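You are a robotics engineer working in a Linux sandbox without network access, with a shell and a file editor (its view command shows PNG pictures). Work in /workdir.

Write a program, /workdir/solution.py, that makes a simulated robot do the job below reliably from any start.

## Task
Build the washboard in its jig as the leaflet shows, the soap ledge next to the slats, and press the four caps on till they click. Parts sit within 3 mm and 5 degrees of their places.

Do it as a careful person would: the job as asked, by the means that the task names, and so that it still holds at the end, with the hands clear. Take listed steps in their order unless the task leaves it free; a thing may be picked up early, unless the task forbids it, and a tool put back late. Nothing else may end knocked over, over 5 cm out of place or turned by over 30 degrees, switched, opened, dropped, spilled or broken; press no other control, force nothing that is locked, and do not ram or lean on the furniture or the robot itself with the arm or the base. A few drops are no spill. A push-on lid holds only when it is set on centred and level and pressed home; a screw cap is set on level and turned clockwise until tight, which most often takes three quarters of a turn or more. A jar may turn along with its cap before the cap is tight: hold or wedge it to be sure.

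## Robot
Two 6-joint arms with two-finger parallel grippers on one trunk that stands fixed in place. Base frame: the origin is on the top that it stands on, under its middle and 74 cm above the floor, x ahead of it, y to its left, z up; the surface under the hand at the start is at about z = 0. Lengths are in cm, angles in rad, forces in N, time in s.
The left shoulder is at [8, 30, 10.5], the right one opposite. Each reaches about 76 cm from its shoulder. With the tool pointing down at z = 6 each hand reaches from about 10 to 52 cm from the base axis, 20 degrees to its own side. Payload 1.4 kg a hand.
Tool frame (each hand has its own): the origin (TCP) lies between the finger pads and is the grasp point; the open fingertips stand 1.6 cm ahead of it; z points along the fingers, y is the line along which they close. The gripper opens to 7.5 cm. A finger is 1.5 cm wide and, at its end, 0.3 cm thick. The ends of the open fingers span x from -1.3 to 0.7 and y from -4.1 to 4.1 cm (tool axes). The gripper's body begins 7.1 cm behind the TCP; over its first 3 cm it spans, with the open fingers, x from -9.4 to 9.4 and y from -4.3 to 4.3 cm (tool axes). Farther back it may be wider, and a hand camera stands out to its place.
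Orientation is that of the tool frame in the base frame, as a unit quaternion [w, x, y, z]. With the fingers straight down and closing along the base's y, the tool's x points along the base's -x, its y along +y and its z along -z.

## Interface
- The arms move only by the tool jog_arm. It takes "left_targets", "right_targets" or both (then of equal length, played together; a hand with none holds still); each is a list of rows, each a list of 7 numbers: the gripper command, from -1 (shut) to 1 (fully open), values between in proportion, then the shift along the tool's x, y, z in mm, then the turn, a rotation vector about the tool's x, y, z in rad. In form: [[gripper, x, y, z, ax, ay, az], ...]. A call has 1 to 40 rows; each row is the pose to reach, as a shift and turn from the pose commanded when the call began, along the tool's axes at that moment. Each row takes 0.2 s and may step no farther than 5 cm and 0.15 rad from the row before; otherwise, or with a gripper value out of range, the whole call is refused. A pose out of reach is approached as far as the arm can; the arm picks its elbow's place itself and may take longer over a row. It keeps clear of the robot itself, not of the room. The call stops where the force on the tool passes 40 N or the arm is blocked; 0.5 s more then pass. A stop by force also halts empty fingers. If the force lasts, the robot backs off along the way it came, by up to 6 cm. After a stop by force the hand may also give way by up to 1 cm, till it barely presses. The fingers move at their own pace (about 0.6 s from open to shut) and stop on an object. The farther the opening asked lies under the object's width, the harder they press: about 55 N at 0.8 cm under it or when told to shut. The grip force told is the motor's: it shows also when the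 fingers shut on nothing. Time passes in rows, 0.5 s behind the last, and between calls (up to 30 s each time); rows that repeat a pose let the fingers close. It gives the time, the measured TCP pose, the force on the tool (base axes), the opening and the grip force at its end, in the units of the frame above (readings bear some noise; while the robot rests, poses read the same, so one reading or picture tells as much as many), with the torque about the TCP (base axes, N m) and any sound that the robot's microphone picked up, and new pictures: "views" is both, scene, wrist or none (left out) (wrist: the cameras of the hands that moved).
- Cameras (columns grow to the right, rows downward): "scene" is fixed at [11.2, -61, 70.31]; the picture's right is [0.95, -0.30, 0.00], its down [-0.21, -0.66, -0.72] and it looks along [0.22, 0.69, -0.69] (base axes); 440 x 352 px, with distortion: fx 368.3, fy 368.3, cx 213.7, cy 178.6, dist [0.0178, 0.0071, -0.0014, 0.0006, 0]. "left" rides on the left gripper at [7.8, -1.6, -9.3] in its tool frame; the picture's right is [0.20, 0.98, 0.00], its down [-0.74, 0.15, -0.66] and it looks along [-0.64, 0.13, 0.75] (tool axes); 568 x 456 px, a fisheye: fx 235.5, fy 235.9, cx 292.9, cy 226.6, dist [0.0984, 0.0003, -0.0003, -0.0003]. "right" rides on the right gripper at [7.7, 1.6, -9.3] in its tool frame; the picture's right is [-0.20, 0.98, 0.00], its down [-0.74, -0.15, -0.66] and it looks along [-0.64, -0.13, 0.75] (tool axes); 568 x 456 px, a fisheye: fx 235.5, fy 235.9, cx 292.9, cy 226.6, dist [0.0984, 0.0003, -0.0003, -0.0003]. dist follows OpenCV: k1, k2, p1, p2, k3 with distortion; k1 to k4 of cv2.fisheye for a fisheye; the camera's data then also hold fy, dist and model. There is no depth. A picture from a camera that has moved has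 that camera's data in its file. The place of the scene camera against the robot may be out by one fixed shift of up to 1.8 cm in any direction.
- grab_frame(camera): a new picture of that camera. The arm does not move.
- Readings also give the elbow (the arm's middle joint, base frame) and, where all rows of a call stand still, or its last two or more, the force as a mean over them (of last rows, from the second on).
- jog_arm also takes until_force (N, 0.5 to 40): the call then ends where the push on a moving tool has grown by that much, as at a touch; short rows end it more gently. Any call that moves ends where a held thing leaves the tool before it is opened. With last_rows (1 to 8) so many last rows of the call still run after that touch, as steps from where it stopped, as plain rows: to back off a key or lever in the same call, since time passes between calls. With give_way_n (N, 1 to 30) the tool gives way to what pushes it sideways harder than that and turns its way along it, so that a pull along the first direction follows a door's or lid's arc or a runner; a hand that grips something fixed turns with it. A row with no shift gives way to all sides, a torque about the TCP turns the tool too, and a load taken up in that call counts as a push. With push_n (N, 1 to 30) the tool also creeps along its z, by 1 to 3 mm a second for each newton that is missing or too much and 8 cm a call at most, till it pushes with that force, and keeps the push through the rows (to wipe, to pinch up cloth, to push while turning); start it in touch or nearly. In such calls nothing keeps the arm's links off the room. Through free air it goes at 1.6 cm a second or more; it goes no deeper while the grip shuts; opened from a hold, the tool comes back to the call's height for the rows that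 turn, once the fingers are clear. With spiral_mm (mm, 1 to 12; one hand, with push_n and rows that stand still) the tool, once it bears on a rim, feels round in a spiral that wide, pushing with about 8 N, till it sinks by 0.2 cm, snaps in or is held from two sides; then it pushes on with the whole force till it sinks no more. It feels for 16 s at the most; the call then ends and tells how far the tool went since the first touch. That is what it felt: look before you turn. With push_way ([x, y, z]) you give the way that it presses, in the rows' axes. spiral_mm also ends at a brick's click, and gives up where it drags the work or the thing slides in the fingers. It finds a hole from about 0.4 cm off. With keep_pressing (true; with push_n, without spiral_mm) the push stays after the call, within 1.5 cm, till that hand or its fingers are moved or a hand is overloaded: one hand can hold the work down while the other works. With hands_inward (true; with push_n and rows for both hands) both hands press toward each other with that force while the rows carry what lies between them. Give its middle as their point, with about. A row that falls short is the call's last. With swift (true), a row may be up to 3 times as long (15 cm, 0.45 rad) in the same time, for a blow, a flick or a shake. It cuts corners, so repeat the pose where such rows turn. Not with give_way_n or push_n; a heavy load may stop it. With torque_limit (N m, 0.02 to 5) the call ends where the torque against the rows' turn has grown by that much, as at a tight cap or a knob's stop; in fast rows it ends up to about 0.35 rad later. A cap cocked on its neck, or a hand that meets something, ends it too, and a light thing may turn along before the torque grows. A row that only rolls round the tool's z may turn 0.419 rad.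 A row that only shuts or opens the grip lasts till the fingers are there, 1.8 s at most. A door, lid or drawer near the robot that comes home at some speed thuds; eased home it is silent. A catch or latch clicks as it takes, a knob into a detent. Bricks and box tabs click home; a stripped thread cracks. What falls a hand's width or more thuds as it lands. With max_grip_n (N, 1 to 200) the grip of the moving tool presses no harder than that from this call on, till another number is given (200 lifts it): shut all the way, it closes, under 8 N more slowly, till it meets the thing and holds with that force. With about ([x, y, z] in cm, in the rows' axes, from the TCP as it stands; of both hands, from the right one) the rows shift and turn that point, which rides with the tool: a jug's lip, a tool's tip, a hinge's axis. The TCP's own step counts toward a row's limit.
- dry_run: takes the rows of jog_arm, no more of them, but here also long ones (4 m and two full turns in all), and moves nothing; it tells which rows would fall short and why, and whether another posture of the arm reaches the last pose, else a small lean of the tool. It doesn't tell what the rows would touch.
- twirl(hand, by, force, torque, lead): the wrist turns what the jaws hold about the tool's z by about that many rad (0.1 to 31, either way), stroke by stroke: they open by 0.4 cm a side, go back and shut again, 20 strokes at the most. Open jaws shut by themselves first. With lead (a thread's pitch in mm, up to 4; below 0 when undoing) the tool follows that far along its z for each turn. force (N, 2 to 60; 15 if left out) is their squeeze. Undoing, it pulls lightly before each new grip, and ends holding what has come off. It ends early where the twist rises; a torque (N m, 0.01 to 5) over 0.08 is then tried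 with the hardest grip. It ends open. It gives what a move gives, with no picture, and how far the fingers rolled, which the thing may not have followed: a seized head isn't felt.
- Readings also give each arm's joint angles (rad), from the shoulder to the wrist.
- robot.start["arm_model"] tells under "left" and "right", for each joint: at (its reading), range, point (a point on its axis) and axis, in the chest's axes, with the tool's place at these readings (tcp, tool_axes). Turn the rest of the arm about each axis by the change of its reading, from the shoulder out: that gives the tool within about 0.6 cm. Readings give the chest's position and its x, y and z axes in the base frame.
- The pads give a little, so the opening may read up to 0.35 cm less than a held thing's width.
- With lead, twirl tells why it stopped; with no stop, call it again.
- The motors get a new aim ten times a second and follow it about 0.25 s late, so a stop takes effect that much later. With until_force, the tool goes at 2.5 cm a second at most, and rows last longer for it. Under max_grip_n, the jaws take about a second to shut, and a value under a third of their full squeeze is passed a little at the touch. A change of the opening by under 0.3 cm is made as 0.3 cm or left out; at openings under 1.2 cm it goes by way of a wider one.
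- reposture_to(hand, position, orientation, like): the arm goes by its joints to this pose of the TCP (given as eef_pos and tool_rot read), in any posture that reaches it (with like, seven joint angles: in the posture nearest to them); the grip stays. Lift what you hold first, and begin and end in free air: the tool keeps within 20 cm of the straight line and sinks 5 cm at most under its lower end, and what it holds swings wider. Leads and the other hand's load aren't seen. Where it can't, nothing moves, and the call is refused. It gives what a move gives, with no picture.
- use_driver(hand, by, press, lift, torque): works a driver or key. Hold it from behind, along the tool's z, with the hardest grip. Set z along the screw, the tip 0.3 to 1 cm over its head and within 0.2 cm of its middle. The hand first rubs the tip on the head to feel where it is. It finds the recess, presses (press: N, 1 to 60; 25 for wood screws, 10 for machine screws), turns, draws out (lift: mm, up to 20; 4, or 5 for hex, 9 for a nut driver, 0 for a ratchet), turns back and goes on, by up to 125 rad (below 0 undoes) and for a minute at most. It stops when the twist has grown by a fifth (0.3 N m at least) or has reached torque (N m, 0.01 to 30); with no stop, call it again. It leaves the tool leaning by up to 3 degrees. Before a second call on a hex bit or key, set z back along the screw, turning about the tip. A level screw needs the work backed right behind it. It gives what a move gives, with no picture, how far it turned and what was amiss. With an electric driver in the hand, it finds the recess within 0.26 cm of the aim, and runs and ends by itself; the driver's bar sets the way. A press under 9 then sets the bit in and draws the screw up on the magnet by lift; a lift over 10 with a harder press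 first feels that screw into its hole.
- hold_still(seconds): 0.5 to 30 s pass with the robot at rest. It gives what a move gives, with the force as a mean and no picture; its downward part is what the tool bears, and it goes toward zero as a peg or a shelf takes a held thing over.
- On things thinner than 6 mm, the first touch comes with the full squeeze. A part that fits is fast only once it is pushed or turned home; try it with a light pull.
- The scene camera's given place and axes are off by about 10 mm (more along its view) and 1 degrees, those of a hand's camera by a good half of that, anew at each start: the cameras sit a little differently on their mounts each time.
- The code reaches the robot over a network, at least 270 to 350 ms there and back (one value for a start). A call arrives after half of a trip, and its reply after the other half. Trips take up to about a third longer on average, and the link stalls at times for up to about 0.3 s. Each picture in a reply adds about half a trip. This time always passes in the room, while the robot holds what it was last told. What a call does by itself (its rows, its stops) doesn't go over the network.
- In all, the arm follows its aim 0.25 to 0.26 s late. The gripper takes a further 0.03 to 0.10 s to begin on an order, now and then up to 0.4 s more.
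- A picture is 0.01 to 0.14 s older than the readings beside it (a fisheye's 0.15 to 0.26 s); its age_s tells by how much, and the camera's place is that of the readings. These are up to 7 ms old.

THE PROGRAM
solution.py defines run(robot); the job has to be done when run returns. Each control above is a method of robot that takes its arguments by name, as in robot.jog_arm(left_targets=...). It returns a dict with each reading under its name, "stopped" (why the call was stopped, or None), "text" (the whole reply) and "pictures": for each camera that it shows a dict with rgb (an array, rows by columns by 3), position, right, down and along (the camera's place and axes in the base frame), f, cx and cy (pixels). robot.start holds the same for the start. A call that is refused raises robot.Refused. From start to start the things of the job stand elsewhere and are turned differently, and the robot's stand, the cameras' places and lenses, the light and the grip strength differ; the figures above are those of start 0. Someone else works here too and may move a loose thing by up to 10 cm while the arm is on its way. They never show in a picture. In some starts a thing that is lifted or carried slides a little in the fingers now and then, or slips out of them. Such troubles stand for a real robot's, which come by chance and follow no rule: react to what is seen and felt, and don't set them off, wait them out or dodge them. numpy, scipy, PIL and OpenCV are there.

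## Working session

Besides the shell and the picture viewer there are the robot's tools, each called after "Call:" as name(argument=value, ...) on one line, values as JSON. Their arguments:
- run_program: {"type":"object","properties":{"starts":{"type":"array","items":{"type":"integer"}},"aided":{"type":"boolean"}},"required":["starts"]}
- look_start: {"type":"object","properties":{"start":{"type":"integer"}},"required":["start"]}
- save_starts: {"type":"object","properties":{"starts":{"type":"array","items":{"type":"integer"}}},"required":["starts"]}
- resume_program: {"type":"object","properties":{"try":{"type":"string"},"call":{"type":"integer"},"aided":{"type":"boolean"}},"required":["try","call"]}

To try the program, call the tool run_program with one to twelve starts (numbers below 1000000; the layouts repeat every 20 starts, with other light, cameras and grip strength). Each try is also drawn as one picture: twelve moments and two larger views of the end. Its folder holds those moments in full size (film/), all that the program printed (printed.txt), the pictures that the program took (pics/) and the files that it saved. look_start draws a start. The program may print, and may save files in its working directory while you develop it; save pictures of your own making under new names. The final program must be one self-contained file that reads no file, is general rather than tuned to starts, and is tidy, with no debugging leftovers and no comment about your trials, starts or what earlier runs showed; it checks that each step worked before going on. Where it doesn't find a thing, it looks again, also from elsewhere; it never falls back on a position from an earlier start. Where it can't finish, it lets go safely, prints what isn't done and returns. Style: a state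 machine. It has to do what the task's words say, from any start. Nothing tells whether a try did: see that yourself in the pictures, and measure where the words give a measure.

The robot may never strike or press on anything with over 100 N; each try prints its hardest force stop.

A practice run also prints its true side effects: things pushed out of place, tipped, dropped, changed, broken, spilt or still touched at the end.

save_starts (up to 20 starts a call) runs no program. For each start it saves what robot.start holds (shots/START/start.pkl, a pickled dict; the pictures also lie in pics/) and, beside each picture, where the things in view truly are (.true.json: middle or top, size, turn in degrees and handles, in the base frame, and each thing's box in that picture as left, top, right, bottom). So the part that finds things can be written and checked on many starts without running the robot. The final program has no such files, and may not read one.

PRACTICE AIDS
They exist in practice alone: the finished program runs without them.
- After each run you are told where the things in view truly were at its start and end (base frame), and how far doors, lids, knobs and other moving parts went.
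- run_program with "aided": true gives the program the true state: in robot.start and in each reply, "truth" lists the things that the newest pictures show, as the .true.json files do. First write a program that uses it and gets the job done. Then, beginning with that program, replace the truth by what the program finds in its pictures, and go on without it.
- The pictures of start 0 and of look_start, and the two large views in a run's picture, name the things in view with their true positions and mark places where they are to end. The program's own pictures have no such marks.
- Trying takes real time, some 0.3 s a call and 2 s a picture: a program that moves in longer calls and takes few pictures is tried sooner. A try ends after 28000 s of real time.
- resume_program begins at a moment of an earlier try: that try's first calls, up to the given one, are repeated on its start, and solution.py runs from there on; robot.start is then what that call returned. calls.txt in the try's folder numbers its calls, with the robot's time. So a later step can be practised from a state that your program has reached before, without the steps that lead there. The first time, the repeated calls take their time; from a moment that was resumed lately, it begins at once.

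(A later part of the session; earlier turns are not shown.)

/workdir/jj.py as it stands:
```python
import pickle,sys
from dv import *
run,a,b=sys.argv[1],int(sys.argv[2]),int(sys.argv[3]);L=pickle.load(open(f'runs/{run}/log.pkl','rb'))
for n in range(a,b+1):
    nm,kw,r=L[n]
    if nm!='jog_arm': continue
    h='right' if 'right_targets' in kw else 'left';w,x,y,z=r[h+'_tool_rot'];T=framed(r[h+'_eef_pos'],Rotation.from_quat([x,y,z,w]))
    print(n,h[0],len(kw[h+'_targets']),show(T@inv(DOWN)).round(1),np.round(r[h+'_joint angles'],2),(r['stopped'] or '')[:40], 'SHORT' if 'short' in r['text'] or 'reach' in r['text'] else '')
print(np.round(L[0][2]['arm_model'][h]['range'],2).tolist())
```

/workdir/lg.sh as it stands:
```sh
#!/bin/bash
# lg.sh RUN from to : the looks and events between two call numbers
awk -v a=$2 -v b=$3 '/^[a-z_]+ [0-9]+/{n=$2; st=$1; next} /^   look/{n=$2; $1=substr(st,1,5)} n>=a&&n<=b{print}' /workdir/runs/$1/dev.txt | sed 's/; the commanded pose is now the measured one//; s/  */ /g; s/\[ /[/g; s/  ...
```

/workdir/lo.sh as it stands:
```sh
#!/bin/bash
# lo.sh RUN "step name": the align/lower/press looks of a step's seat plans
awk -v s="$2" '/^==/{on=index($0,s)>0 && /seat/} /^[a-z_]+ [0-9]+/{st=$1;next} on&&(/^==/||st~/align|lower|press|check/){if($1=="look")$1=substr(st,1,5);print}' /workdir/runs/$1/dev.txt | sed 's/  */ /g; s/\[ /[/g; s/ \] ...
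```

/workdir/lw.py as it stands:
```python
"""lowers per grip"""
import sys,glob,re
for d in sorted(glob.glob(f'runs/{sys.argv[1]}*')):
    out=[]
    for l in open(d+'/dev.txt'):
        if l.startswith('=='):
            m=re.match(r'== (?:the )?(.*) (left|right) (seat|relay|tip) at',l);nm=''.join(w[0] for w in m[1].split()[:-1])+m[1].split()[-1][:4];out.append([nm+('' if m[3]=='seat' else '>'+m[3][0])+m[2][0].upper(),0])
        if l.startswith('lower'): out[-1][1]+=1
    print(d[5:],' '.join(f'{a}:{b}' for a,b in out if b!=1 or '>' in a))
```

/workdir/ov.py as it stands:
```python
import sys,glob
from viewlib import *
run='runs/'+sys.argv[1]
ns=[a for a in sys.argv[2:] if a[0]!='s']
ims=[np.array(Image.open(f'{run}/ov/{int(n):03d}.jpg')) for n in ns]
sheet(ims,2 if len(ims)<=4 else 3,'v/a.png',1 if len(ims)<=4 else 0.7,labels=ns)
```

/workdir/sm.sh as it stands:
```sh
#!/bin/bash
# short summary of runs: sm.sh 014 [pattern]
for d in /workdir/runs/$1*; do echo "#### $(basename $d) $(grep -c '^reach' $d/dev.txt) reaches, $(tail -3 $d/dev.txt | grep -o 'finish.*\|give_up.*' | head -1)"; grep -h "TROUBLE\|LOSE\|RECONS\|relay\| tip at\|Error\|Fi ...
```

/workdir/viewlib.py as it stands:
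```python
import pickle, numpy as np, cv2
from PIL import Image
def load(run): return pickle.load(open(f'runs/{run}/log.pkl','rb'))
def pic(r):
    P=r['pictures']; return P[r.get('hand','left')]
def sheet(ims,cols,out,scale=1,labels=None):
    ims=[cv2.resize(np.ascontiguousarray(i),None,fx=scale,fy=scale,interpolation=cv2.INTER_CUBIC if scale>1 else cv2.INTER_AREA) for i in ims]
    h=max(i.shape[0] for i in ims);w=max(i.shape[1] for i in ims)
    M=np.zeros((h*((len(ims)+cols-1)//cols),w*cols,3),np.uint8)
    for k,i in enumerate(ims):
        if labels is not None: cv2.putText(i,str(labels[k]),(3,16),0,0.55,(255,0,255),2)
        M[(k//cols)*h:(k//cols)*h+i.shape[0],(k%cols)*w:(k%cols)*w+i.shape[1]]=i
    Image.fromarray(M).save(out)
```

Call:
run_program(starts=[30,31,32,34,35,36,39,40,41,42,44,45])

```text
start 30: the program ran to its end; ended at 1285 s after 428 calls; force stops 0; side effects: none; picture: runs/033_start30/film.png
truly, at the start (base frame, cm): notched stile middle [38.8, 25.1, 3.3], turned -90.0 degrees; cover strip middle [38.8, 30.3, 2.1], turned -90.0 degrees; notched stile middle [25.6, 13.3, 2.9], turned 91.0 degrees; cover strip middle [38.8, 19.9, 2.1], turned -90.0 degrees; ribbed slat middle [26.2, -25.0, 2.4], turned -90.0 degrees; ribbed slat middle [30.6, -25.0, 2.4], turned -90.0 degrees; ribbed slat middle [35.0, -25.0, 2.4], turned -90.0 degrees; ribbed slat middle [39.4, -25.0, 2.4], turned -90.0 degrees; ribbed slat middle [43.8, -25.0, 2.4], turned -90.0 degrees; name board middle [50.1, -25.0, 2.4], turned -90.0 degrees; stud cap middle [27.8, -37.8, 1.6], turned 90.0 degrees; stud cap middle [34.2, -37.3, 1.6], turned 19.0 degrees; stud cap middle [37.8, -37.8, 1.6], turned 90.0 degrees; stud cap middle [42.8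, -37.8, 1.6], turned 90.0 degrees; slat board middle [38.8, -28.0, 0.8], turned -90.0 degrees; stile board middle [38.8, 22.5, 0.8], turned -90.0 degrees
truly, at the end (base frame, cm): notched stile middle [38.5, -9.3, 3.5], turned -90.0 degrees; cover strip middle [39.7, 5.3, 3.9], turned -90.0 degrees; notched stile middle [38.5, 5.3, 3.5], turned -90.0 degrees; cover strip middle [39.7, -9.3, 3.9], turned -90.0 degrees; ribbed slat middle [30.8, -2.0, 3.4], turned -90.0 degrees; ribbed slat middle [36.8, -2.0, 3.4], turned -90.0 degrees; ribbed slat middle [42.8, -2.0, 3.4], turned -90.0 degrees; ribbed slat middle [39.8, -2.0, 3.4], turned -90.0 degrees; ribbed slat middle [33.7, -2.0, 3.4], turned -90.0 degrees; name board middle [47.2, -1.9, 3.4], turned -90.0 degrees; stud cap middle [51.3, 5.3, 5.1], turned 90.0 degrees; stud cap middle [28.1, -9.3, 5.1], turned 19.0 degrees; stud cap middle [28.1, 5.3, 5.1], turned 90.0 degrees; stud cap middle [51.3, -9.3, 5.1], turned 88.0 degrees; slat board middle [38.8, -27.9, 0.8], turned -90.0 degrees; stile board middle [38.8, 22.5, 0.8], turned -90.0 degrees

start 31: the program ran to its end; ended at 1212 s after 398 calls; force stops 0; side effects: none; picture: runs/033_start31/film.png
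truly, at the start (base frame, cm): notched stile middle [37.7, 34.3, 3.3], turned -89.0 degrees; cover strip middle [37.6, 39.5, 2.1], turned -89.0 degrees; notched stile middle [38.0, 23.9, 3.3], turned -89.0 degrees; cover strip middle [37.9, 29.1, 2.1], turned -89.0 degrees; ribbed slat middle [25.6, -14.5, 2.4], turned -92.0 degrees; ribbed slat middle [30.0, -14.6, 2.4], turned -92.0 degrees; ribbed slat middle [34.4, -14.8, 2.4], turned -92.0 degrees; ribbed slat middle [38.8, -14.9, 2.4], turned -92.0 degrees; ribbed slat middle [43.2, -15.0, 2.4], turned -92.0 degrees; name board middle [49.5, -15.2, 2.4], turned -92.0 degrees; stud cap middle [26.9, -27.4, 1.6], turned 88.0 degrees; stud cap middle [31.9, -27.5, 1.6], turned 88.0 degrees; stud cap middle [36.9, -27.6, 1.6], turned 88.0 degrees; stud cap middle [46.1, -26.3, 1.6], turned -102.0 degrees; stile board middle [37.8, 31.7, 0.8], turned -89.0 degrees; slat board middle [38.1, -17.9, 0.8], turned -92.0 degrees
truly, at the end (base frame, cm): notched stile middle [38.5, 15.3, 3.5], turned -90.0 degrees; cover strip middle [39.7, 0.6, 3.9], turned -90.0 degrees; notched stile middle [38.5, 0.7, 3.5], turned -90.0 degrees; cover strip middle [39.8, 15.3, 3.9], turned -90.0 degrees; ribbed slat middle [42.9, 8.1, 3.4], turned -90.0 degrees; ribbed slat middle [39.8, 8.1, 3.4], turned -90.0 degrees; ribbed slat middle [36.8, 8.1, 3.4], turned -90.0 degrees; ribbed slat middle [33.8, 8.1, 3.4], turned -90.0 degrees; ribbed slat middle [30.9, 8.1, 3.4], turned -90.0 degrees; name board middle [47.3, 8.1, 3.4], turned -90.0 degrees; stud cap middle [51.3, 15.3, 5.1], turned 88.0 degrees; stud cap middle [28.1, 0.7, 5.1], turned 83.0 degrees; stud cap middle [51.3, 0.7, 5.1], turned 74.0 degrees; stud cap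 middle [28.1, 15.3, 5.1], turned -101.0 degrees; stile board middle [37.8, 31.7, 0.8], turned -89.0 degrees; teal t-shirt middle [32.2, -54.9, 3.5], its own corners (two of the hem, then the upper outer ends) [[34.7, -60.9, 0.1], [29.9, -55.8, 0.1], [33.3, -44.3, 0.1], [36.1, -52.5, 0.1]], the middle of its top edge [34.3, -53.3, 7.7], 17% lying open

start 32: the program ran to its end; ended at 1190 s after 394 calls; force stops 0; side effects: none; picture: runs/033_start32/film.png
truly, at the start (base frame, cm): notched stile middle [29.2, 31.3, 3.3], turned -87.0 degrees; cover strip middle [37.0, 36.2, 2.1], turned -86.0 degrees; notched stile middle [38.0, 20.7, 3.3], turned -86.0 degrees; cover strip middle [37.7, 25.8, 2.1], turned -86.0 degrees; ribbed slat middle [26.2, -20.0, 2.4], turned -90.0 degrees; ribbed slat middle [30.6, -20.0, 2.4], turned -90.0 degrees; ribbed slat middle [35.0, -20.0, 2.4], turned -90.0 degrees; ribbed slat middle [39.4, -20.0, 2.4], turned -90.0 degrees; ribbed slat middle [43.8, -20.0, 2.4], turned -90.0 degrees; name board middle [50.1, -20.0, 2.4], turned -90.0 degrees; stud cap middle [27.8, -32.8, 1.6], turned 90.0 degrees; stud cap middle [32.8, -32.8, 1.6], turned 90.0 degrees; stud cap middle [37.8, -32.8, 1.6], turned 90.0 degrees; stud cap middle [42.8, -32.8, 1.6], turned 90.0 degrees; stile board middle [37.5, 28.4, 0.8], turned -86.0 degrees; slat board middle [38.8, -23.0, 0.8], turned -90.0 degrees
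truly, at the end (base frame, cm): notched stile middle [38.5, 10.3, 3.5], turned -90.0 degrees; cover strip middle [39.6, 10.2, 3.9], turned -90.0 degrees; notched stile middle [38.5, -4.3, 3.5], turned -90.0 degrees; cover strip middle [39.8, -4.4, 3.9], turned -90.0 degrees; ribbed slat middle [30.8, 3.0, 3.4], turned -90.0 degrees; ribbed slat middle [33.8, 3.0, 3.4], turned -90.0 degrees; ribbed slat middle [42.8, 3.1, 3.4], turned -90.0 degrees; ribbed slat middle [39.8, 3.0, 3.4], turned -90.0 degrees; ribbed slat middle [36.8, 2.9, 3.4], turned -90.0 degrees; name board middle [47.2, 3.1, 3.4], turned -90.0 degrees; stud cap middle [51.3, 10.3, 5.1], turned 88.0 degrees; stud cap middle [28.1, -4.3, 5.1], turned 94.0 degrees; stud cap middle [51.3, -4.3, 5.1], turned 82.0 degrees; stud cap middle [28.1, 10.3, 5.1], turned 90.0 degrees; stile board middle [37.5, 28.4, 0.8], turned -86.0 degrees; slat board middle [38.8, -23.0, 0.8], turned -90.0 degrees

start 34: the program ran to its end; ended at 1194 s after 392 calls; force stops 0; side effects: none; picture: runs/033_start34/film.png
truly, at the start (base frame, cm): notched stile middle [37.7, 23.7, 3.3], turned -91.0 degrees; cover strip middle [37.9, 28.9, 2.1], turned -91.0 degrees; notched stile middle [37.4, 13.3, 3.3], turned -91.0 degrees; cover strip middle [37.6, 18.5, 2.1], turned -91.0 degrees; ribbed slat middle [26.2, -30.0, 2.4], turned -90.0 degrees; ribbed slat middle [30.6, -30.0, 2.4], turned -90.0 degrees; ribbed slat middle [35.0, -30.0, 2.4], turned -90.0 degrees; ribbed slat middle [39.4, -30.0, 2.4], turned -90.0 degrees; ribbed slat middle [43.8, -30.0, 2.4], turned -90.0 degrees; name board middle [50.1, -30.0, 2.4], turned -90.0 degrees; stud cap middle [26.8, -42.1, 1.6],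 turned -126.0 degrees; stud cap middle [32.8, -42.8, 1.6], turned 90.0 degrees; stud cap middle [37.8, -42.8, 1.6], turned 90.0 degrees; stud cap middle [47.3, -42.3, 1.6], turned 16.0 degrees; slat board middle [38.8, -33.0, 0.8], turned -90.0 degrees; stile board middle [37.7, 21.1, 0.8], turned -91.0 degrees
truly, at the end (base frame, cm): notched stile middle [38.6, 0.3, 3.5], turned -90.0 degrees; cover strip middle [39.8, 0.4, 3.9], turned -90.0 degrees; notched stile middle [38.5, -14.3, 3.5], turned -90.0 degrees; cover strip middle [39.7, -14.3, 3.9], turned -90.0 degrees; ribbed slat middle [30.9, -6.9, 3.4], turned -90.0 degrees; ribbed slat middle [39.9, -6.9, 3.4], turned -90.0 degrees; ribbed slat middle [42.9, -7.0, 3.4], turned -90.0 degrees; ribbed slat middle [36.9, -7.1, 3.4], turned -90.0 degrees; ribbed slat middle [33.9, -6.9, 3.4], turned -90.0 degrees; name board middle [47.3, -7.0, 3.4], turned -90.0 degrees; stud cap middle [51.3, -14.3, 5.1], turned -126.0 degrees; stud cap middle [28.2, 0.3, 5.1], turned 89.0 degrees; stud cap middle [28.1, -14.3, 5.1], turned 89.0 degrees; stud cap middle [51.4, 0.3, 5.1], turned 14.0 degrees; slat board middle [38.8, -32.9, 0.8], turned -90.0 degrees; stile board middle [37.7, 21.1, 0.8], turned -91.0 degrees

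start 35: the program ran to its end; ended at 1229 s after 411 calls; force stops 0; side effects: none; picture: runs/033_start35/film.png
truly, at the start (base frame, cm): notched stile middle [36.3, 31.3, 3.3], turned -78.0 degrees; cover strip middle [35.2, 36.4, 2.1], turned -78.0 degrees; notched stile middle [33.2, 20.4, 3.3], turned -77.0 degrees; cover strip middle [37.3, 26.2, 2.1], turned -78.0 degrees; ribbed slat middle [26.2, -20.0, 2.4], turned -90.0 degrees; ribbed slat middle [30.6, -20.0, 2.4], turned -90.0 degrees; ribbed slat middle [35.0, -20.0, 2.4], turned -90.0 degrees; ribbed slat middle [39.4, -20.0, 2.4], turned -90.0 degrees; ribbed slat middle [43.8, -20.0, 2.4], turned -90.0 degrees; name board middle [50.1, -20.0, 2.4], turned -90.0 degrees; stud cap middle [27.8, -32.8, 1.6], turned 90.0 degrees; stud cap middle [33.9, -32.2, 1.6], turned 58.0 degrees; stud cap middle [39.2, -31.8, 1.6], turned -32.0 degrees; stud cap middle [42.8, -32.8, 1.6], turned 90.0 degrees; stile board middle [36.8, 28.7, 0.8], turned -78.0 degrees; slat board middle [38.8, -23.0, 0.8], turned -90.0 degrees
truly, at the end (base frame, cm): notched stile middle [38.5, -4.3, 3.5], turned -90.0 degrees; cover strip middle [39.6, 10.3, 3.9], turned -90.0 degrees; notched stile middle [38.5, 10.3, 3.5], turned -90.0 degrees; cover strip middle [39.8, -4.4, 3.9], turned -90.0 degrees; ribbed slat middle [30.8, 3.1, 3.4], turned -90.0 degrees; ribbed slat middle [33.8, 3.1, 3.4], turned -90.0 degrees; ribbed slat middle [39.8, 3.1, 3.4], turned -90.0 degrees; ribbed slat middle [42.8, 3.1, 3.4], turned -90.0 degrees; ribbed slat middle [36.8, 3.0, 3.4], turned -90.0 degrees; name board middle [47.2, 3.0, 3.4], turned -90.0 degrees; stud cap middle [51.3, 10.3, 5.1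], turned 88.0 degrees; stud cap middle [28.1, -4.3, 5.1], turned 57.0 degrees; stud cap middle [51.3, -4.3, 5.1], turned -34.0 degrees; stud cap middle [28.1, 10.3, 5.1], turned 88.0 degrees; stile board middle [36.8, 28.7, 0.8], turned -78.0 degrees; slat board middle [38.8, -23.0, 0.8], turned -90.0 degrees

start 36: the program ran to its end; ended at 1203 s after 397 calls; force stops 0; side effects: none; picture: runs/033_start36/film.png
truly, at the start (base frame, cm): notched stile middle [31.9, 27.2, 3.3], turned -92.0 degrees; cover strip middle [32.1, 32.4, 2.1], turned -92.0 degrees; notched stile middle [28.7, 16.7, 3.3], turned 85.0 degrees; cover strip middle [31.7, 22.0, 2.1], turned -92.0 degrees; ribbed slat middle [21.2, -25.0, 2.4], turned -90.0 degrees; ribbed slat middle [25.6, -25.0, 2.4], turned -90.0 degrees; ribbed slat middle [30.0, -25.0, 2.4], turned -90.0 degrees; ribbed slat middle [34.4, -25.0, 2.4], turned -90.0 degrees; ribbed slat middle [38.8, -25.0, 2.4], turned -90.0 degrees; name board middle [45.1, -25.0, 2.4], turned -90.0 degrees; stud cap middle [22.8, -37.8, 1.6], turned 90.0 degrees; stud cap middle [27.8, -37.8, 1.6], turned 90.0 degrees; stud cap middle [32.8, -37.8, 1.6], turned 90.0 degrees; stud cap middle [36.5, -37.6, 1.6], turned -18.0 degrees; slat board middle [33.8, -28.0, 0.8], turned -90.0 degrees; stile board middle [31.8, 24.6, 0.8], turned -92.0 degrees
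truly, at the end (base frame, cm): notched stile middle [33.5, -9.3, 3.5], turned -90.0 degrees; cover strip middle [34.7, 5.3, 3.9], turned -90.0 degrees; notched stile middle [33.6, 5.3, 3.5], turned -90.0 degrees; cover strip middle [34.8, -9.4, 3.9], turned -90.0 degrees; ribbed slat middle [25.9, -1.9, 3.4], turned -90.0 degrees; ribbed slat middle [28.9, -1.9, 3.4], turned -90.0 degrees; ribbed slat middle [34.9, -1.9, 3.4], turned -90.0 degrees; ribbed slat middle [37.9, -1.9, 3.4], turned -90.0 degrees; ribbed slat middle [31.9, -1.9, 3.4], turned -90.0 degrees; name board middle [42.3, -1.9, 3.4], turned -90.0 degrees; stud cap middle [23.1, -9.3, 5.1], turned 89.0 degrees; stud cap middle [46.3, -9.3, 5.1], turned 89.0 degrees; stud cap middle [23.2, 5.3, 5.1], turned 92.0 degrees; stud cap middle [46.4, 5.3, 5.1], turned -19.0 degrees; slat board middle [33.8, -28.0, 0.8], turned -90.0 degrees; stile board middle [31.8, 24.6, 0.8], turned -92.0 degrees

start 39: the program ran to its end; ended at 1262 s after 429 calls; force stops 0; side effects: none; picture: runs/033_start39/film.png
truly, at the start (base frame, cm): notched stile middle [36.1, 28.1, 3.3], turned -83.0 degrees; cover strip middle [35.5, 33.2, 2.1], turned -83.0 degrees; notched stile middle [37.4, 17.7, 3.3], turned -83.0 degrees; cover strip middle [36.8, 22.9, 2.1], turned -83.0 degrees; ribbed slat middle [26.2, -25.0, 2.4], turned -90.0 degrees; ribbed slat middle [30.6, -25.0, 2.4], turned -90.0 degrees; ribbed slat middle [35.0, -25.0, 2.4], turned -90.0 degrees; ribbed slat middle [39.4, -25.0, 2.4], turned -90.0 degrees; ribbed slat middle [43.8, -25.0, 2.4], turned -90.0 degrees; name board middle [50.1, -25.0, 2.4], turned -90.0 degrees; stud cap middle [27.8, -37.8, 1.6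], turned 90.0 degrees; stud cap middle [32.8, -37.8, 1.6], turned 90.0 degrees; stud cap middle [37.8, -37.8, 1.6], turned 90.0 degrees; stud cap middle [47.2, -40.8, 0.9], turned -10.0 degrees; slat board middle [38.8, -28.0, 0.8], turned -90.0 degrees; stile board middle [36.4, 25.5, 0.8], turned -83.0 degrees
truly, at the end (base frame, cm): notched stile middle [38.6, 5.3, 3.5], turned -90.0 degrees; cover strip middle [39.8, 5.3, 3.9], turned -90.0 degrees; notched stile middle [38.5, -9.3, 3.5], turned -90.0 degrees; cover strip middle [39.8, -9.4, 3.9], turned -90.0 degrees; ribbed slat middle [30.9, -2.0, 3.4], turned -90.0 degrees; ribbed slat middle [33.9, -2.0, 3.4], turned -90.0 degrees; ribbed slat middle [42.9, -2.0, 3.4], turned -90.0 degrees; ribbed slat middle [39.9, -2.0, 3.4], turned -90.0 degrees; ribbed slat middle [36.9, -2.0, 3.4], turned -90.0 degrees; name board middle [47.3, -2.0, 3.4], turned -90.0 degrees; stud cap middle [51.4, 5.3, 5.1], turned 90.0 degrees; stud cap middle [51.3, -9.3, 5.1], turned 87.0 degrees; stud cap middle [28.2, 5.3, 5.1], turned 88.0 degrees; stud cap middle [28.1, -9.3, 5.1], turned -58.0 degrees; slat board middle [38.8, -28.0, 0.8], turned -90.0 degrees; stile board middle [36.4, 25.5, 0.8], turned -83.0 degrees

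start 40: the program ran to its end; ended at 1219 s after 410 calls; force stops 0; side effects: none; picture: runs/033_start40/film.png
truly, at the start (base frame, cm): notched stile middle [33.6, 33.1, 3.3], turned -87.0 degrees; cover strip middle [38.1, 37.3, 2.1], turned -88.0 degrees; notched stile middle [38.7, 21.7, 3.3], turned -88.0 degrees; cover strip middle [38.5, 26.9, 2.1], turned -88.0 degrees; ribbed slat middle [26.2, -20.0, 2.4], turned -90.0 degrees; ribbed slat middle [30.6, -20.0, 2.4], turned -90.0 degrees; ribbed slat middle [35.0, -20.0, 2.4], turned -90.0 degrees; ribbed slat middle [39.4, -20.0, 2.4], turned -90.0 degrees; ribbed slat middle [43.8, -20.0, 2.4], turned -90.0 degrees; name board middle [50.1, -20.0, 2.4], turned -90.0 degrees; stud cap middle [27.8, -32.8, 1.6], turned 90.0 degrees; stud cap middle [32.8, -32.8, 1.6], turned 90.0 degrees; stud cap middle [41.0, -33.9, 1.6], turned 92.0 degrees; stud cap middle [44.9, -32.8, 1.6], turned 86.0 degrees; stile board middle [38.4, 29.5, 0.8], turned -88.0 degrees; slat board middle [38.8, -23.0, 0.8], turned -90.0 degrees
truly, at the end (base frame, cm): notched stile middle [38.5, 10.3, 3.5], turned -90.0 degrees; cover strip middle [39.7, -4.3, 3.9], turned -90.0 degrees; notched stile middle [38.5, -4.3, 3.5], turned -90.0 degrees; cover strip middle [39.6, 10.3, 3.9], turned -90.0 degrees; ribbed slat middle [30.8, 3.0, 3.4], turned -90.0 degrees; ribbed slat middle [33.8, 3.0, 3.4], turned -90.0 degrees; ribbed slat middle [42.8, 3.0, 3.4], turned -90.0 degrees; ribbed slat middle [39.8, 3.0, 3.4], turned -90.0 degrees; ribbed slat middle [36.8, 3.0, 3.4], turned -90.0 degrees; name board middle [47.2, 3.0, 3.4], turned -90.0 degrees; stud cap middle [51.3, 10.3, 5.1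], turned 89.0 degrees; stud cap middle [28.1, -4.3, 5.1], turned 90.0 degrees; stud cap middle [28.1, 10.3, 5.1], turned 92.0 degrees; stud cap middle [51.3, -4.3, 5.1], turned 84.0 degrees; stile board middle [38.4, 29.5, 0.8], turned -88.0 degrees; slat board middle [38.8, -23.0, 0.8], turned -90.0 degrees

start 41: the program ran to its end; ended at 1250 s after 407 calls; force stops 0; side effects: none; picture: runs/033_start41/film.png
truly, at the start (base frame, cm): notched stile middle [36.2, 20.9, 3.3], turned -93.0 degrees; cover strip middle [36.5, 26.0, 2.1], turned -93.0 degrees; notched stile middle [35.6, 10.5, 3.3], turned -93.0 degrees; cover strip middle [35.9, 15.7, 2.1], turned -93.0 degrees; ribbed slat middle [25.5, -28.9, 2.4], turned -93.0 degrees; ribbed slat middle [29.9, -29.1, 2.4], turned -93.0 degrees; ribbed slat middle [34.3, -29.4, 2.4], turned -93.0 degrees; ribbed slat middle [38.7, -29.6, 2.4], turned -93.0 degrees; ribbed slat middle [43.1, -29.8, 2.4], turned -93.0 degrees; name board middle [49.4, -30.2, 2.4], turned -93.0 degrees; stud cap middle [26.5, -41.8, 1.6], turned 87.0 degrees; stud cap middle [31.5, -42.0, 1.6], turned 87.0 degrees; stud cap middle [35.5, -41.2, 1.6], turned -38.0 degrees; stud cap middle [44.3, -49.6, 0.9], turned 143.0 degrees; stile board middle [36.1, 18.3, 0.8], turned -93.0 degrees; teal t-shirt middle [32.2, -69.9, 3.5], its own corners (two of the hem, then the upper outer ends) [[34.7, -75.9, 0.1], [29.9, -70.8, 0.1], [33.3, -59.3, 0.1], [36.1, -67.5, 0.1]], the middle of its top edge [34.3, -68.3, 7.7], 17% lying open
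truly, at the end (base frame, cm): notched stile middle [38.5, 0.3, 3.5], turned -90.0 degrees; cover strip middle [39.8, 0.3, 3.9], turned -90.0 degrees; notched stile middle [38.5, -14.3, 3.5], turned -90.0 degrees; cover strip middle [39.7, -14.3, 3.9], turned -90.0 degrees; ribbed slat middle [30.8, -7.0, 3.4], turned -90.0 degrees; ribbed slat middle [33.8, -7.0, 3.4], turned -90.0 degrees; ribbed slat middle [42.8, -7.0, 3.4], turned -90.0 degrees; ribbed slat middle [39.8, -7.0, 3.4], turned -90.0 degrees; ribbed slat middle [36.8, -7.0, 3.4], turned -90.0 degrees; name board middle [47.2, -7.0, 3.4], turned -90.0 degrees; stud cap middle [51.3, -14.3, 5.1], turned 86.0 degrees; stud cap middle [28.1, 0.3, 5.1], turned 86.0 degrees; stud cap middle [51.3, 0.3, 5.1], turned -34.0 degrees; stud cap middle [28.1, -14.3, 5.1], turned 84.0 degrees; slat board middle [38.1, -32.4, 0.8], turned -93.0 degrees; stile board middle [36.1, 18.3, 0.8], turned -93.0 degrees

start 42: the program ran to its end; ended at 1233 s after 416 calls; force stops 0; side effects: none; picture: runs/033_start42/film.png
truly, at the start (base frame, cm): notched stile middle [27.5, 23.7, 3.3], turned 86.0 degrees; cover strip middle [36.9, 28.7, 2.1], turned -90.0 degrees; notched stile middle [36.9, 13.1, 3.3], turned -90.0 degrees; cover strip middle [36.9, 18.3, 2.1], turned -90.0 degrees; ribbed slat middle [26.2, -30.0, 2.4], turned -90.0 degrees; ribbed slat middle [30.6, -30.0, 2.4], turned -90.0 degrees; ribbed slat middle [35.0, -30.0, 2.4], turned -90.0 degrees; ribbed slat middle [39.4, -30.0, 2.4], turned -90.0 degrees; ribbed slat middle [43.8, -30.0, 2.4], turned -90.0 degrees; name board middle [50.1, -30.0, 2.4], turned -90.0 degrees; stud cap middle [27.8, -42.8,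 1.6], turned 90.0 degrees; stud cap middle [32.8, -42.8, 1.6], turned 90.0 degrees; stud cap middle [37.8, -42.8, 1.6], turned 90.0 degrees; stud cap middle [42.8, -42.8, 1.6], turned 90.0 degrees; slat board middle [38.8, -33.0, 0.8], turned -90.0 degrees; stile board middle [36.9, 20.9, 0.8], turned -90.0 degrees
truly, at the end (base frame, cm): notched stile middle [38.6, 0.4, 3.5], turned -90.0 degrees; cover strip middle [39.8, 0.3, 3.9], turned -90.0 degrees; notched stile middle [38.6, -14.3, 3.5], turned -90.0 degrees; cover strip middle [39.8, -14.4, 3.9], turned -90.0 degrees; ribbed slat middle [30.9, -6.9, 3.4], turned -90.0 degrees; ribbed slat middle [36.9, -6.9, 3.4], turned -90.0 degrees; ribbed slat middle [42.8, -6.9, 3.4], turned -90.0 degrees; ribbed slat middle [39.8, -6.9, 3.4], turned -90.0 degrees; ribbed slat middle [33.9, -6.9, 3.4], turned -90.0 degrees; name board middle [47.3, -6.9, 3.4], turned -90.0 degrees; stud cap middle [28.2, -14.3, 5.1], turned 86.0 degrees; stud cap middle [28.2, 0.4, 5.1], turned 89.0 degrees; stud cap middle [51.4, 0.4, 5.1], turned 89.0 degrees; slat board middle [38.8, -33.0, 0.8], turned -90.0 degrees; stile board middle [36.9, 20.9, 0.8], turned -90.0 degrees; washboard jig middle [38.5, -7.0, 1.3], turned -90.0 degrees

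start 44: the program ran to its end; ended at 820 s after 270 calls; force stops 0; side effects: none; picture: runs/033_start44/film.png
truly, at the start (base frame, cm): notched stile middle [32.9, 14.2, 3.3], turned -87.0 degrees; cover strip middle [32.6, 19.4, 2.1], turned -87.0 degrees; notched stile middle [23.1, 1.8, 3.2], turned -89.0 degrees; cover strip middle [33.2, 9.0, 2.1], turned -87.0 degrees; ribbed slat middle [21.2, -35.0, 2.4], turned -90.0 degrees; ribbed slat middle [25.6, -35.0, 2.4], turned -90.0 degrees; ribbed slat middle [30.0, -35.0, 2.4], turned -90.0 degrees; ribbed slat middle [34.4, -35.0, 2.4], turned -90.0 degrees; ribbed slat middle [38.8, -35.0, 2.4], turned -90.0 degrees; name board middle [45.1, -35.0, 2.4], turned -90.0 degrees; stud cap middle [22.8, -47.8, 1.6], turned 90.0 degrees; stud cap middle [29.2, -46.5, 1.6], turned 140.0 degrees; stud cap middle [32.8, -47.8, 1.6], turned 90.0 degrees; stud cap middle [39.2, -49.3, 1.6], turned 67.0 degrees; teal t-shirt middle [27.2, -74.9, 3.5], its own corners (two of the hem, then the upper outer ends) [[29.7, -80.9, 0.1], [24.9, -75.8, 0.1], [28.3, -64.3, 0.1], [31.1, -72.5, 0.1]], the middle of its top edge [29.3, -73.3, 7.7], 17% lying open; stile board middle [33.0, 11.6, 0.8], turned -87.0 degrees
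truly, at the end (base frame, cm): notched stile middle [33.5, -4.7, 3.5], turned -90.0 degrees; cover strip middle [34.7, -4.6, 3.9], turned -90.0 degrees; notched stile middle [33.5, -19.4, 3.5], turned -90.0 degrees; cover strip middle [34.8, -19.3, 3.9], turned -90.0 degrees; ribbed slat middle [25.8, -12.0, 3.4], turned -90.0 degrees; ribbed slat middle [28.8, -12.0, 3.4], turned -90.0 degrees; ribbed slat middle [31.9, -12.1, 3.4], turned -90.0 degrees; ribbed slat middle [34.8, -12.0, 3.4], turned -90.0 degrees; ribbed slat middle [37.8, -12.1, 3.4], turned -90.0 degrees; name board middle [42.3, -12.0, 3.4], turned -90.0 degrees; stud cap middle [22.8, -47.8, 1.6], turned 90.0 degrees; stud cap middle [29.2, -46.5, 1.6], turned 140.0 degrees; stud cap middle [32.8, -47.8, 1.6], turned 90.0 degrees; slat board middle [33.8, -38.0, 0.8], turned -90.0 degrees; washboard jig middle [33.5, -12.0, 1.3], turned -90.0 degrees; stile board middle [33.0, 11.6, 0.8], turned -87.0 degrees

start 45: the program ran to its end; ended at 1077 s after 359 calls; force stops 0; side effects: none; picture: runs/033_start45/film.png
truly, at the start (base frame, cm): notched stile middle [36.3, 21.2, 3.3], turned -79.0 degrees; cover strip middle [35.3, 26.3, 2.1], turned -79.0 degrees; notched stile middle [38.2, 11.0, 3.3], turned -79.0 degrees; cover strip middle [37.2, 16.1, 2.1], turned -79.0 degrees; ribbed slat middle [25.8, -29.1, 2.4], turned -92.0 degrees; ribbed slat middle [30.2, -29.3, 2.4], turned -92.0 degrees; ribbed slat middle [34.6, -29.4, 2.4], turned -92.0 degrees; ribbed slat middle [39.0, -29.5, 2.4], turned -92.0 degrees; ribbed slat middle [43.4, -29.6, 2.4], turned -92.0 degrees; name board middle [49.7, -29.8, 2.4], turned -92.0 degrees; stud cap middle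 [27.1, -42.0, 1.6], turned 88.0 degrees; stud cap middle [32.8, -40.7, 1.6], turned 51.0 degrees; stud cap middle [37.1, -42.2, 1.6], turned 88.0 degrees; stud cap middle [46.8, -42.6, 1.6], turned -101.0 degrees; slat board middle [38.3, -32.5, 0.8], turned -92.0 degrees; stile board middle [36.7, 18.7, 0.8], turned -79.0 degrees
truly, at the end (base frame, cm): notched stile middle [38.5, 0.3, 3.5], turned -90.0 degrees; cover strip middle [39.7, 0.2, 3.9], turned -90.0 degrees; notched stile middle [38.4, -14.3, 3.5], turned -90.0 degrees; cover strip middle [39.6, -14.4, 3.9], turned -90.0 degrees; ribbed slat middle [30.8, -7.0, 3.4], turned -90.0 degrees; ribbed slat middle [36.8, -7.0, 3.4], turned -90.0 degrees; ribbed slat middle [42.8, -7.0, 3.4], turned -90.0 degrees; ribbed slat middle [39.8, -7.0, 3.4], turned -90.0 degrees; ribbed slat middle [33.8, -6.9, 3.4], turned -90.0 degrees; name board middle [47.2, -7.0, 3.4], turned -90.0 degrees; stud cap middle [28.0, -14.3, 5.1], turned 93.0 degrees; stud cap middle [51.2, -14.3, 5.1], turned 51.0 degrees; stud cap middle [28.1, 0.3, 5.1], turned 90.0 degrees; stud cap middle [51.3, 0.3, 5.1], turned -97.0 degrees; slat board middle [38.3, -32.5, 0.8], turned -92.0 degrees; stile board middle [36.7, 18.7, 0.8], turned -79.0 degrees
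```

```bash
cd /workdir && W=120 ./sm.sh 033 30 | grep -v "washboard is built\|^1 RECONS\|relay at" | sed 's/^1 //'; python lw.py 033
```

```text
#### 033_start30 16 reaches, finish 427 cpu 200
#### 033_start31 15 reaches, finish 397 cpu 165
#### 033_start32 15 reaches, finish 393 cpu 175
#### 033_start34 15 reaches, finish 391 cpu 168
LOSE cap [ 38. -42.7 1.2 -179.7 -0.1 -179.1] n0 s0.00
TROUBLE the near right cap, choose: no part can be gripped as it seems to lie
#### 033_start35 15 reaches, finish 410 cpu 184
LOSE jig [39.1 2.8 -0. 0. 0. -1.9] n218 s0.24
TROUBLE the left strip, check: the part does not sit
#### 033_start36 16 reaches, finish 396 cpu 175
TROUBLE the name board, carry: stopped in row 5 (right hand): the held thing left the tool
LOSE name board [ 44.6 -25.8 6.1 -1.1 -0.2 -90.4] n299 s0.65
#### 033_start39 16 reaches, finish 428 cpu 181
== the near right cap right tip at [ 47.1 -41.2 0.9 1.8 89.7 -90. ] cost 3.2 grip [ -1.2 0. 0.4 0. -74.7 -
LOSE cap [ 45.8 -38.9 1.8 -0.3 29.6 -90. ] n47 s0.57
#### 033_start40 16 reaches, finish 409 cpu 173
TROUBLE the left strip, check: the part does not sit
#### 033_start41 16 reaches, finish 406 cpu 183
LOSE strip [ 39.3 -14.2 3.9 0.1 -0. -0.4] n158 s0.62
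TROUBLE the right strip, check: the part does not sit
== the near right cap right tip at [ 43.9 -49.7 0.8 -1.5 89.6 56.4] cost 0.9 grip [ -1.1 -0. 0.6 0. -64.6 
LOSE cap [ 44. -34. 1.9 0.2 29.5 59.8] n31 s0.45
#### 033_start42 16 reaches, finish 415 cpu 191
#### 033_start44 10 reaches, give_up 270 
12 TROUBLE the far left cap, examine: there is no free way
TROUBLE Not done: the far left cap, the near left cap, the far right cap, the near right cap
TROUBLE the far left cap, give_up: there is no free way
#### 033_start45 14 reaches, finish 358 cpu 152
033_start30 lstil>rR:1 s1R:0 flcap>rR:1 flcapL:2
033_start31 lstilL:2 s5R:2 flcap>rR:1 flcapL:2
033_start32 s1R:0 flcap>rR:1
033_start34 nboarR:2 s2R:2 rstri>rL:1
033_start35 lstilL:2 lstriL:0 flcap>rR:1 flcapL:2
033_start36 lstil>rL:1 nboarR:0 flcapR:2
033_start39 s1R:2 flcap>rR:1 nrcap>tR:1
033_start40 flcap>rR:1
033_start41 rstri>rL:1 nrcap>tR:1
033_start42 lstil>rL:1 rstri>rL:1 flcapR:2
033_start44 flcapR:0 flcapR:0 flcapR:0 flcapR:0 flcapR:0 flcapR:0 flcapR:0 flcapR:0 flcapR:0 flcapR:0 flcapR:0 flcapR:0
033_start45 s5R:2
```

```bash
cd /workdir && grep -A8 "^inspect" runs/033_start44/dev.txt | tail -22 | cut -c1-140; python jj.py 033_start44 240 250; tail -30 runs/033_start44/dev.txt | cut -c1-120 | tail -8; W=130 ./lg.sh 033_start35 215 262 | grep -v "^reach"
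```

```text
reach 65 cpu 47
   look 67 r name board n341 s0.64 off [ 0.37 -0.09  2.04 -0.08  0.37 -0.09] jig n168 s0.74
--
inspect 191 
   look 194 r 
survey 194 
choose 194 cpu 107
== the right strip right seat at [33.4  9.   1.5  0.6 -0.1  1.8] cost 1.4 grip [ -4.6  -0.    2.    0.  -24.    0. ] t 600.6
examine 194 
   look 197 r strip n193 s0.74 off [ 1.81 -0.    3.84 -0.32  0.17 -0.81] jig n185 s0.70
   RECONSIDER strip [33.5  9.   1.6 -0.1  0.1  2. ] n235 s0.76
reach 197 cpu 109
--
inspect 244 
   look 246 l 
survey 246 
choose 246 cpu 131
== the far left cap right seat at [ 32.2 -48.    1.5  -0.1   0.1   0.3] cost 0.9 grip [ -0.3  -0.2   1.3  -0.  -16.   30. ] t 764.5
examine 246 
   TROUBLE the far left cap, examine: there is no free way
recover 246 
survey 248 
241 l 3 [ 30.9  -3.2   5.5   1.9 -21.2   2.1] [0.97 0.5  0.   1.46 1.01 1.9  0.99]  
242 l 10 [ 31.   -3.3   7.8   1.9 -21.2   2.1] [0.97 0.5  0.   1.38 1.09 1.9  0.99]  
243 l 5 [ 31.   -3.3   9.6   1.8 -21.2   2.1] [0.97 0.5  0.   1.3  1.17 1.9  0.99]  
245 l 18 [31.6 -4.4 17.7  4.9 25.1 72.8] [0.68 0.44 0.   1.22 1.4  1.13 1.95]  
247 l 3 [31.6 -4.3 17.7  4.9 25.1 72.8] [0.68 0.44 0.   1.22 1.4  1.13 1.95]  
248 l 5 [31.6 -4.2 17.7  5.1 25.1 73.1] [0.67 0.44 0.   1.22 1.4  1.13 1.95]  
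249 l 3 [31.6 -4.2 17.7  5.1 25.1 73.1] [0.67 0.44 0.   1.22 1.4  1.13 1.95]  
250 l 5 [31.8 -4.  17.7  5.  25.  73.1] [0.67 0.44 0.   1.22 1.41 1.13 1.94]  
[[-2.58, 3.02], [-1.54, 2.06], [0.0, 0.0], [0.03, 3.05], [-1.54, 1.54], [0.03, 3.11], [-2.06, 2.06]]
examine 268 
   TROUBLE the far left cap, examine: there is no free way
recover 268 
survey 270 
choose 270 cpu 144
give_up 270 
   TROUBLE Not done: the far left cap, the near left cap, the far right cap, the near right cap
   TROUBLE the far left cap, give_up: there is no free way
lower 215 r slat n124 s.60 off [-.07 -.02 -.03 .42 .06 .02] G [.02 -0. .01 -.03 -.14 .09] j314 s.76
check 219 r slat n129 s.63 off [-.05 -.04 -.03 .36 .09 -.04] j332 s.74
inspe 222 r
== the right strip left seat at [38.6 26. 1.5 .6 -0. 9.8] cost 1.4 grip [-4.6 0. 2. -0. -24. -0.] t 672.1
exami 225 l strip n179 s.76 off [1.81 .04 4.03 -.33 .27 .37] j140 s.59
carry 234 l strip n237 s.71 off [-2.56 30.59 -.76 .66 .88 11.49] G [-.05 .01 -.03 -.22 .2 .17] j106 s.72
carry 236 l strip n250 s.56 off [-.27 .02 2.89 .27 .03 -.03] G [-.05 .01 -.03 -.22 .2 .17] j86 s.78
align 238 l strip n251 s.57 off [.02 .03 1.93 -.01 .12 .14] G [-.05 .01 -.03 -.22 .2 .17] j84 s.79
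lower 242 l strip n219 s.58 off [-.06 -.01 .37 .03 .52 .03] G [-.08 0. -.02 -.26 .78 .12] j87 s.78
check 246 l strip n113 s.66 off [0. -.07 .03 .08 .34 .11] j92 s.81
== the left strip left seat at [36.8 36.3 1.5 -.1 .1 9.6] cost 1.5 grip [-4.6 -0. 2. -0. -24. 0.] t 747.0
exami 248 l strip n176 s.73 off [1.87 -.11 3.98 .47 -.08 .27] j93 s.78
carry 257 l strip n233 s.61 off [-4.79 25.85 -.8 -.07 .69 12.2] G [-.06 .04 -.02 .12 .15 .45] j66 s.76
carry 259 l strip n251 s.58 off [-.16 .12 3.12 .08 -.08 -.11] G [-.06 .04 -.02 .12 .15 .45] j25 s.70
align 261 l strip n250 s.54 off [-.1 .09 2.08 .16 .25 .15] G [-.06 .04 -.02 .12 .15 .45] j30 s.74
```

```bash
cd /workdir && W=130 ./lg.sh 033_start35 262 300 | grep -v "^reach" | head -14; echo; ./lo.sh 033_start40 "left strip" | tail -8; echo; ./lo.sh 033_start41 "right strip" | tail -6; echo; grep -n "cap \[ 38\|cap \[3[78]" runs/033_start34/dev.txt | cut -c1-120; grep -B6 "LOSE cap" runs/033_start34/dev.txt | cut -c1-120
```

```text
lower 265 l strip n247 s.58 off [-.14 -.01 .71 -.13 1.04 .23] G [-.15 0. .01 .34 1.42 .43] j101 s.74
check 269 l strip n129 s.73 off [-.24 -.08 .34 -.95 .91 .13] j96 s.75
 TROUBLE the left strip, check: the part does not sit
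== the left strip left seat at [40.3 10. 3.7 -1. .9 -1.8] cost 1.5 grip [-4.6 0. 2. -0. -24. 0.] t 821.0
exami 273 l strip n159 s.67 off [1.66 .11 3.95 -.61 .12 .4] j123 s.70
 RECONSIDER strip [40.5 10.1 3.3 .5 -.6 -2.2] n218 s.79
inspe 276 l
== the far left cap right relay at [27.3 -32.8 1.5 0. 0. .2] cost 1.0 grip [.1 -0. 1.2 0. 0. -15.] t 831.2
exami 279 r cap n26 s.85 off [8.34 1.2 10.44 1.29 4.83 36.5] j151 s.78
carry 287 r cap n39 s.57 off [6.39 -31.72 2.01 -.07 .16 -0.] G [.01 -0. .07 -0. -0. 0.] j24 s.74
carry 289 r cap n37 s.53 off [.02 .01 1.73 -.29 -.05 0.] G [.01 -0. .07 -0. -0. 0.] j325 s.64
align 291 r cap n37 s.60 off [.07 .06 .67 -.16 -.05 0.] G [.01 -0. .07 -0. -0. 0.] j309 s.61
lower 293 r cap n28 s.64 off [.06 .12 -.16 .26 -.36 -0.] G [.01 -0. .07 -0. -0. 0.] j280 s.54
check 297 r cap n34 s.73 off [.06 .12 -.18 .45 -.35 -0.] j433 s.67

align 245 l strip n233 s.56 off [.04 .02 2.21 -.06 .18 .19] G [.02 -.01 -.02 -.15 -.05 -.03] j65 s.72
lower 249 l strip n234 s.53 off [.02 .01 .67 -.25 -.17 .04] G [.02 -.01 -.02 -.15 -.05 -.03] j139 s.73
check 253 l strip n175 s.62 off [-.17 -.05 .28 -.87 .51 .18] j108 s.77
 TROUBLE the left strip, check: the part does not sit
== the left strip left seat at [39.2 10.5 3.7 -.8 .6 -.2] cost 1.8 grip [-4.7 0. 2. 0. -30. -0.] t 761.6
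align 270 l strip n223 s.60 off [-.07 .13 2.02 .41 -.69 .08] G [.07 -.03 -.64 .22 .8 -.34] j74 s.68
lower 274 l strip n222 s.54 off [-.05 .03 .3 .16 .02 -.08] G [.07 -.03 -.64 .22 .8 -.34] j129 s.73
check 278 l strip n172 s.66 off [-.05 .07 -.03 -.27 -.39 .03] j105 s.78

== the right strip right seat at [33.1 9.9 1.6 -.1 -0. -2.] cost 1.2 grip [-4.6 0. 2. -0. -24. 0.] t 681.7
align 237 r strip n249 s.49 off [-.05 -.04 2.13 .07 .12 -.17] G [-.05 .02 .07 .32 -.17 .27] j32 s.72
lower 241 r strip n242 s.47 off [.04 .06 .8 .17 -.39 -.03] G [-.05 .02 .07 .32 -.17 .27] j95 s.73
check 245 r strip n158 s.62 off [-.12 .18 .56 .13 -.03 -.32] j137 s.78
 LOSE strip [39.3 -14.2 3.9 .1 -0. -.4] n158 s.62
 TROUBLE the right strip, check: the part does not sit

353:   found cap [ 38.  -42.6   1.5  -0.   -0.    0.9] n27 s0.81
press 355 
   !! 359 None snap
release 360 
check 363 
survey 363 
choose 363 cpu 158
   LOSE cap [  38.   -42.7    1.2 -179.7   -0.1 -179.1] n0 s0.00
```

```bash
cd /workdir && grep -B8 -A6 "LOSE jig" runs/033_start35/dev.txt | sed 's/  */ /g' | cut -c1-120; grep -n "found cap\|SIDER cap" runs/033_start34/dev.txt | cut -c1-120;  W=130 ./lg.sh 033_start41 245 254; python ov.py 033_start41 241 245
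```

```text
 found slat [ 43.9 -20.5 1.4 1.8 0.1 -91.9] n114 s0.81
 found slat [ 30.4 -20.1 1.3 -0.5 0.1 -91.6] n126 s0.77
 found cap [ 33.5 -32.3 1.5 0. 0. -0.7] n21 s0.81
 found cap [ 38.8 -32.1 1.5 -0. 0. 0.7] n19 s0.73
 found cap [ 27.4 -32.8 1.5 0. 0. 0.2] n21 s0.85
survey 11 
choose 11 cpu 16
find 11 
 LOSE jig [39.1 2.8 -0. 0. 0. -1.9] n218 s0.24
 look 16 l 
survey 16 
find 16 
 look 20 l 
 found jig [39.1 2.9 0. -0. 0. -1.8] n456 s0.77
survey 20 
23:   found cap [ 47.6 -42.2   1.5   0.   -0.    0.3] n20 s0.79
24:   found cap [ 33.  -42.7   1.5   0.   -0.   -0.3] n19 s0.77
25:   found cap [ 27.  -42.    1.5   0.    0.    0.1] n17 s0.77
30:   found cap [  38.   -42.6    1.5 -180.     0.  -179.8] n11 s0.77
353:   found cap [ 38.  -42.6   1.5  -0.   -0.    0.9] n27 s0.81
check 245 r strip n158 s.62 off [-.12 .18 .56 .13 -.03 -.32] j137 s.78
 LOSE strip [39.3 -14.2 3.9 .1 -0. -.4] n158 s.62
 TROUBLE the right strip, check: the part does not sit
find 250 r
 found strip [39.4 -14.4 3.4 .2 .1 -.3] n173 s.69
== the left strip left seat at [36.2 26.1 1.5 -0. .1 -3.6] cost 1.9 grip [-4.6 0. 2. -0. -24. -0.] t 773.0
exami 254 l strip n171 s.73 off [1.56 0. 3.77 -.53 -.35 .48] j114 s.79
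```

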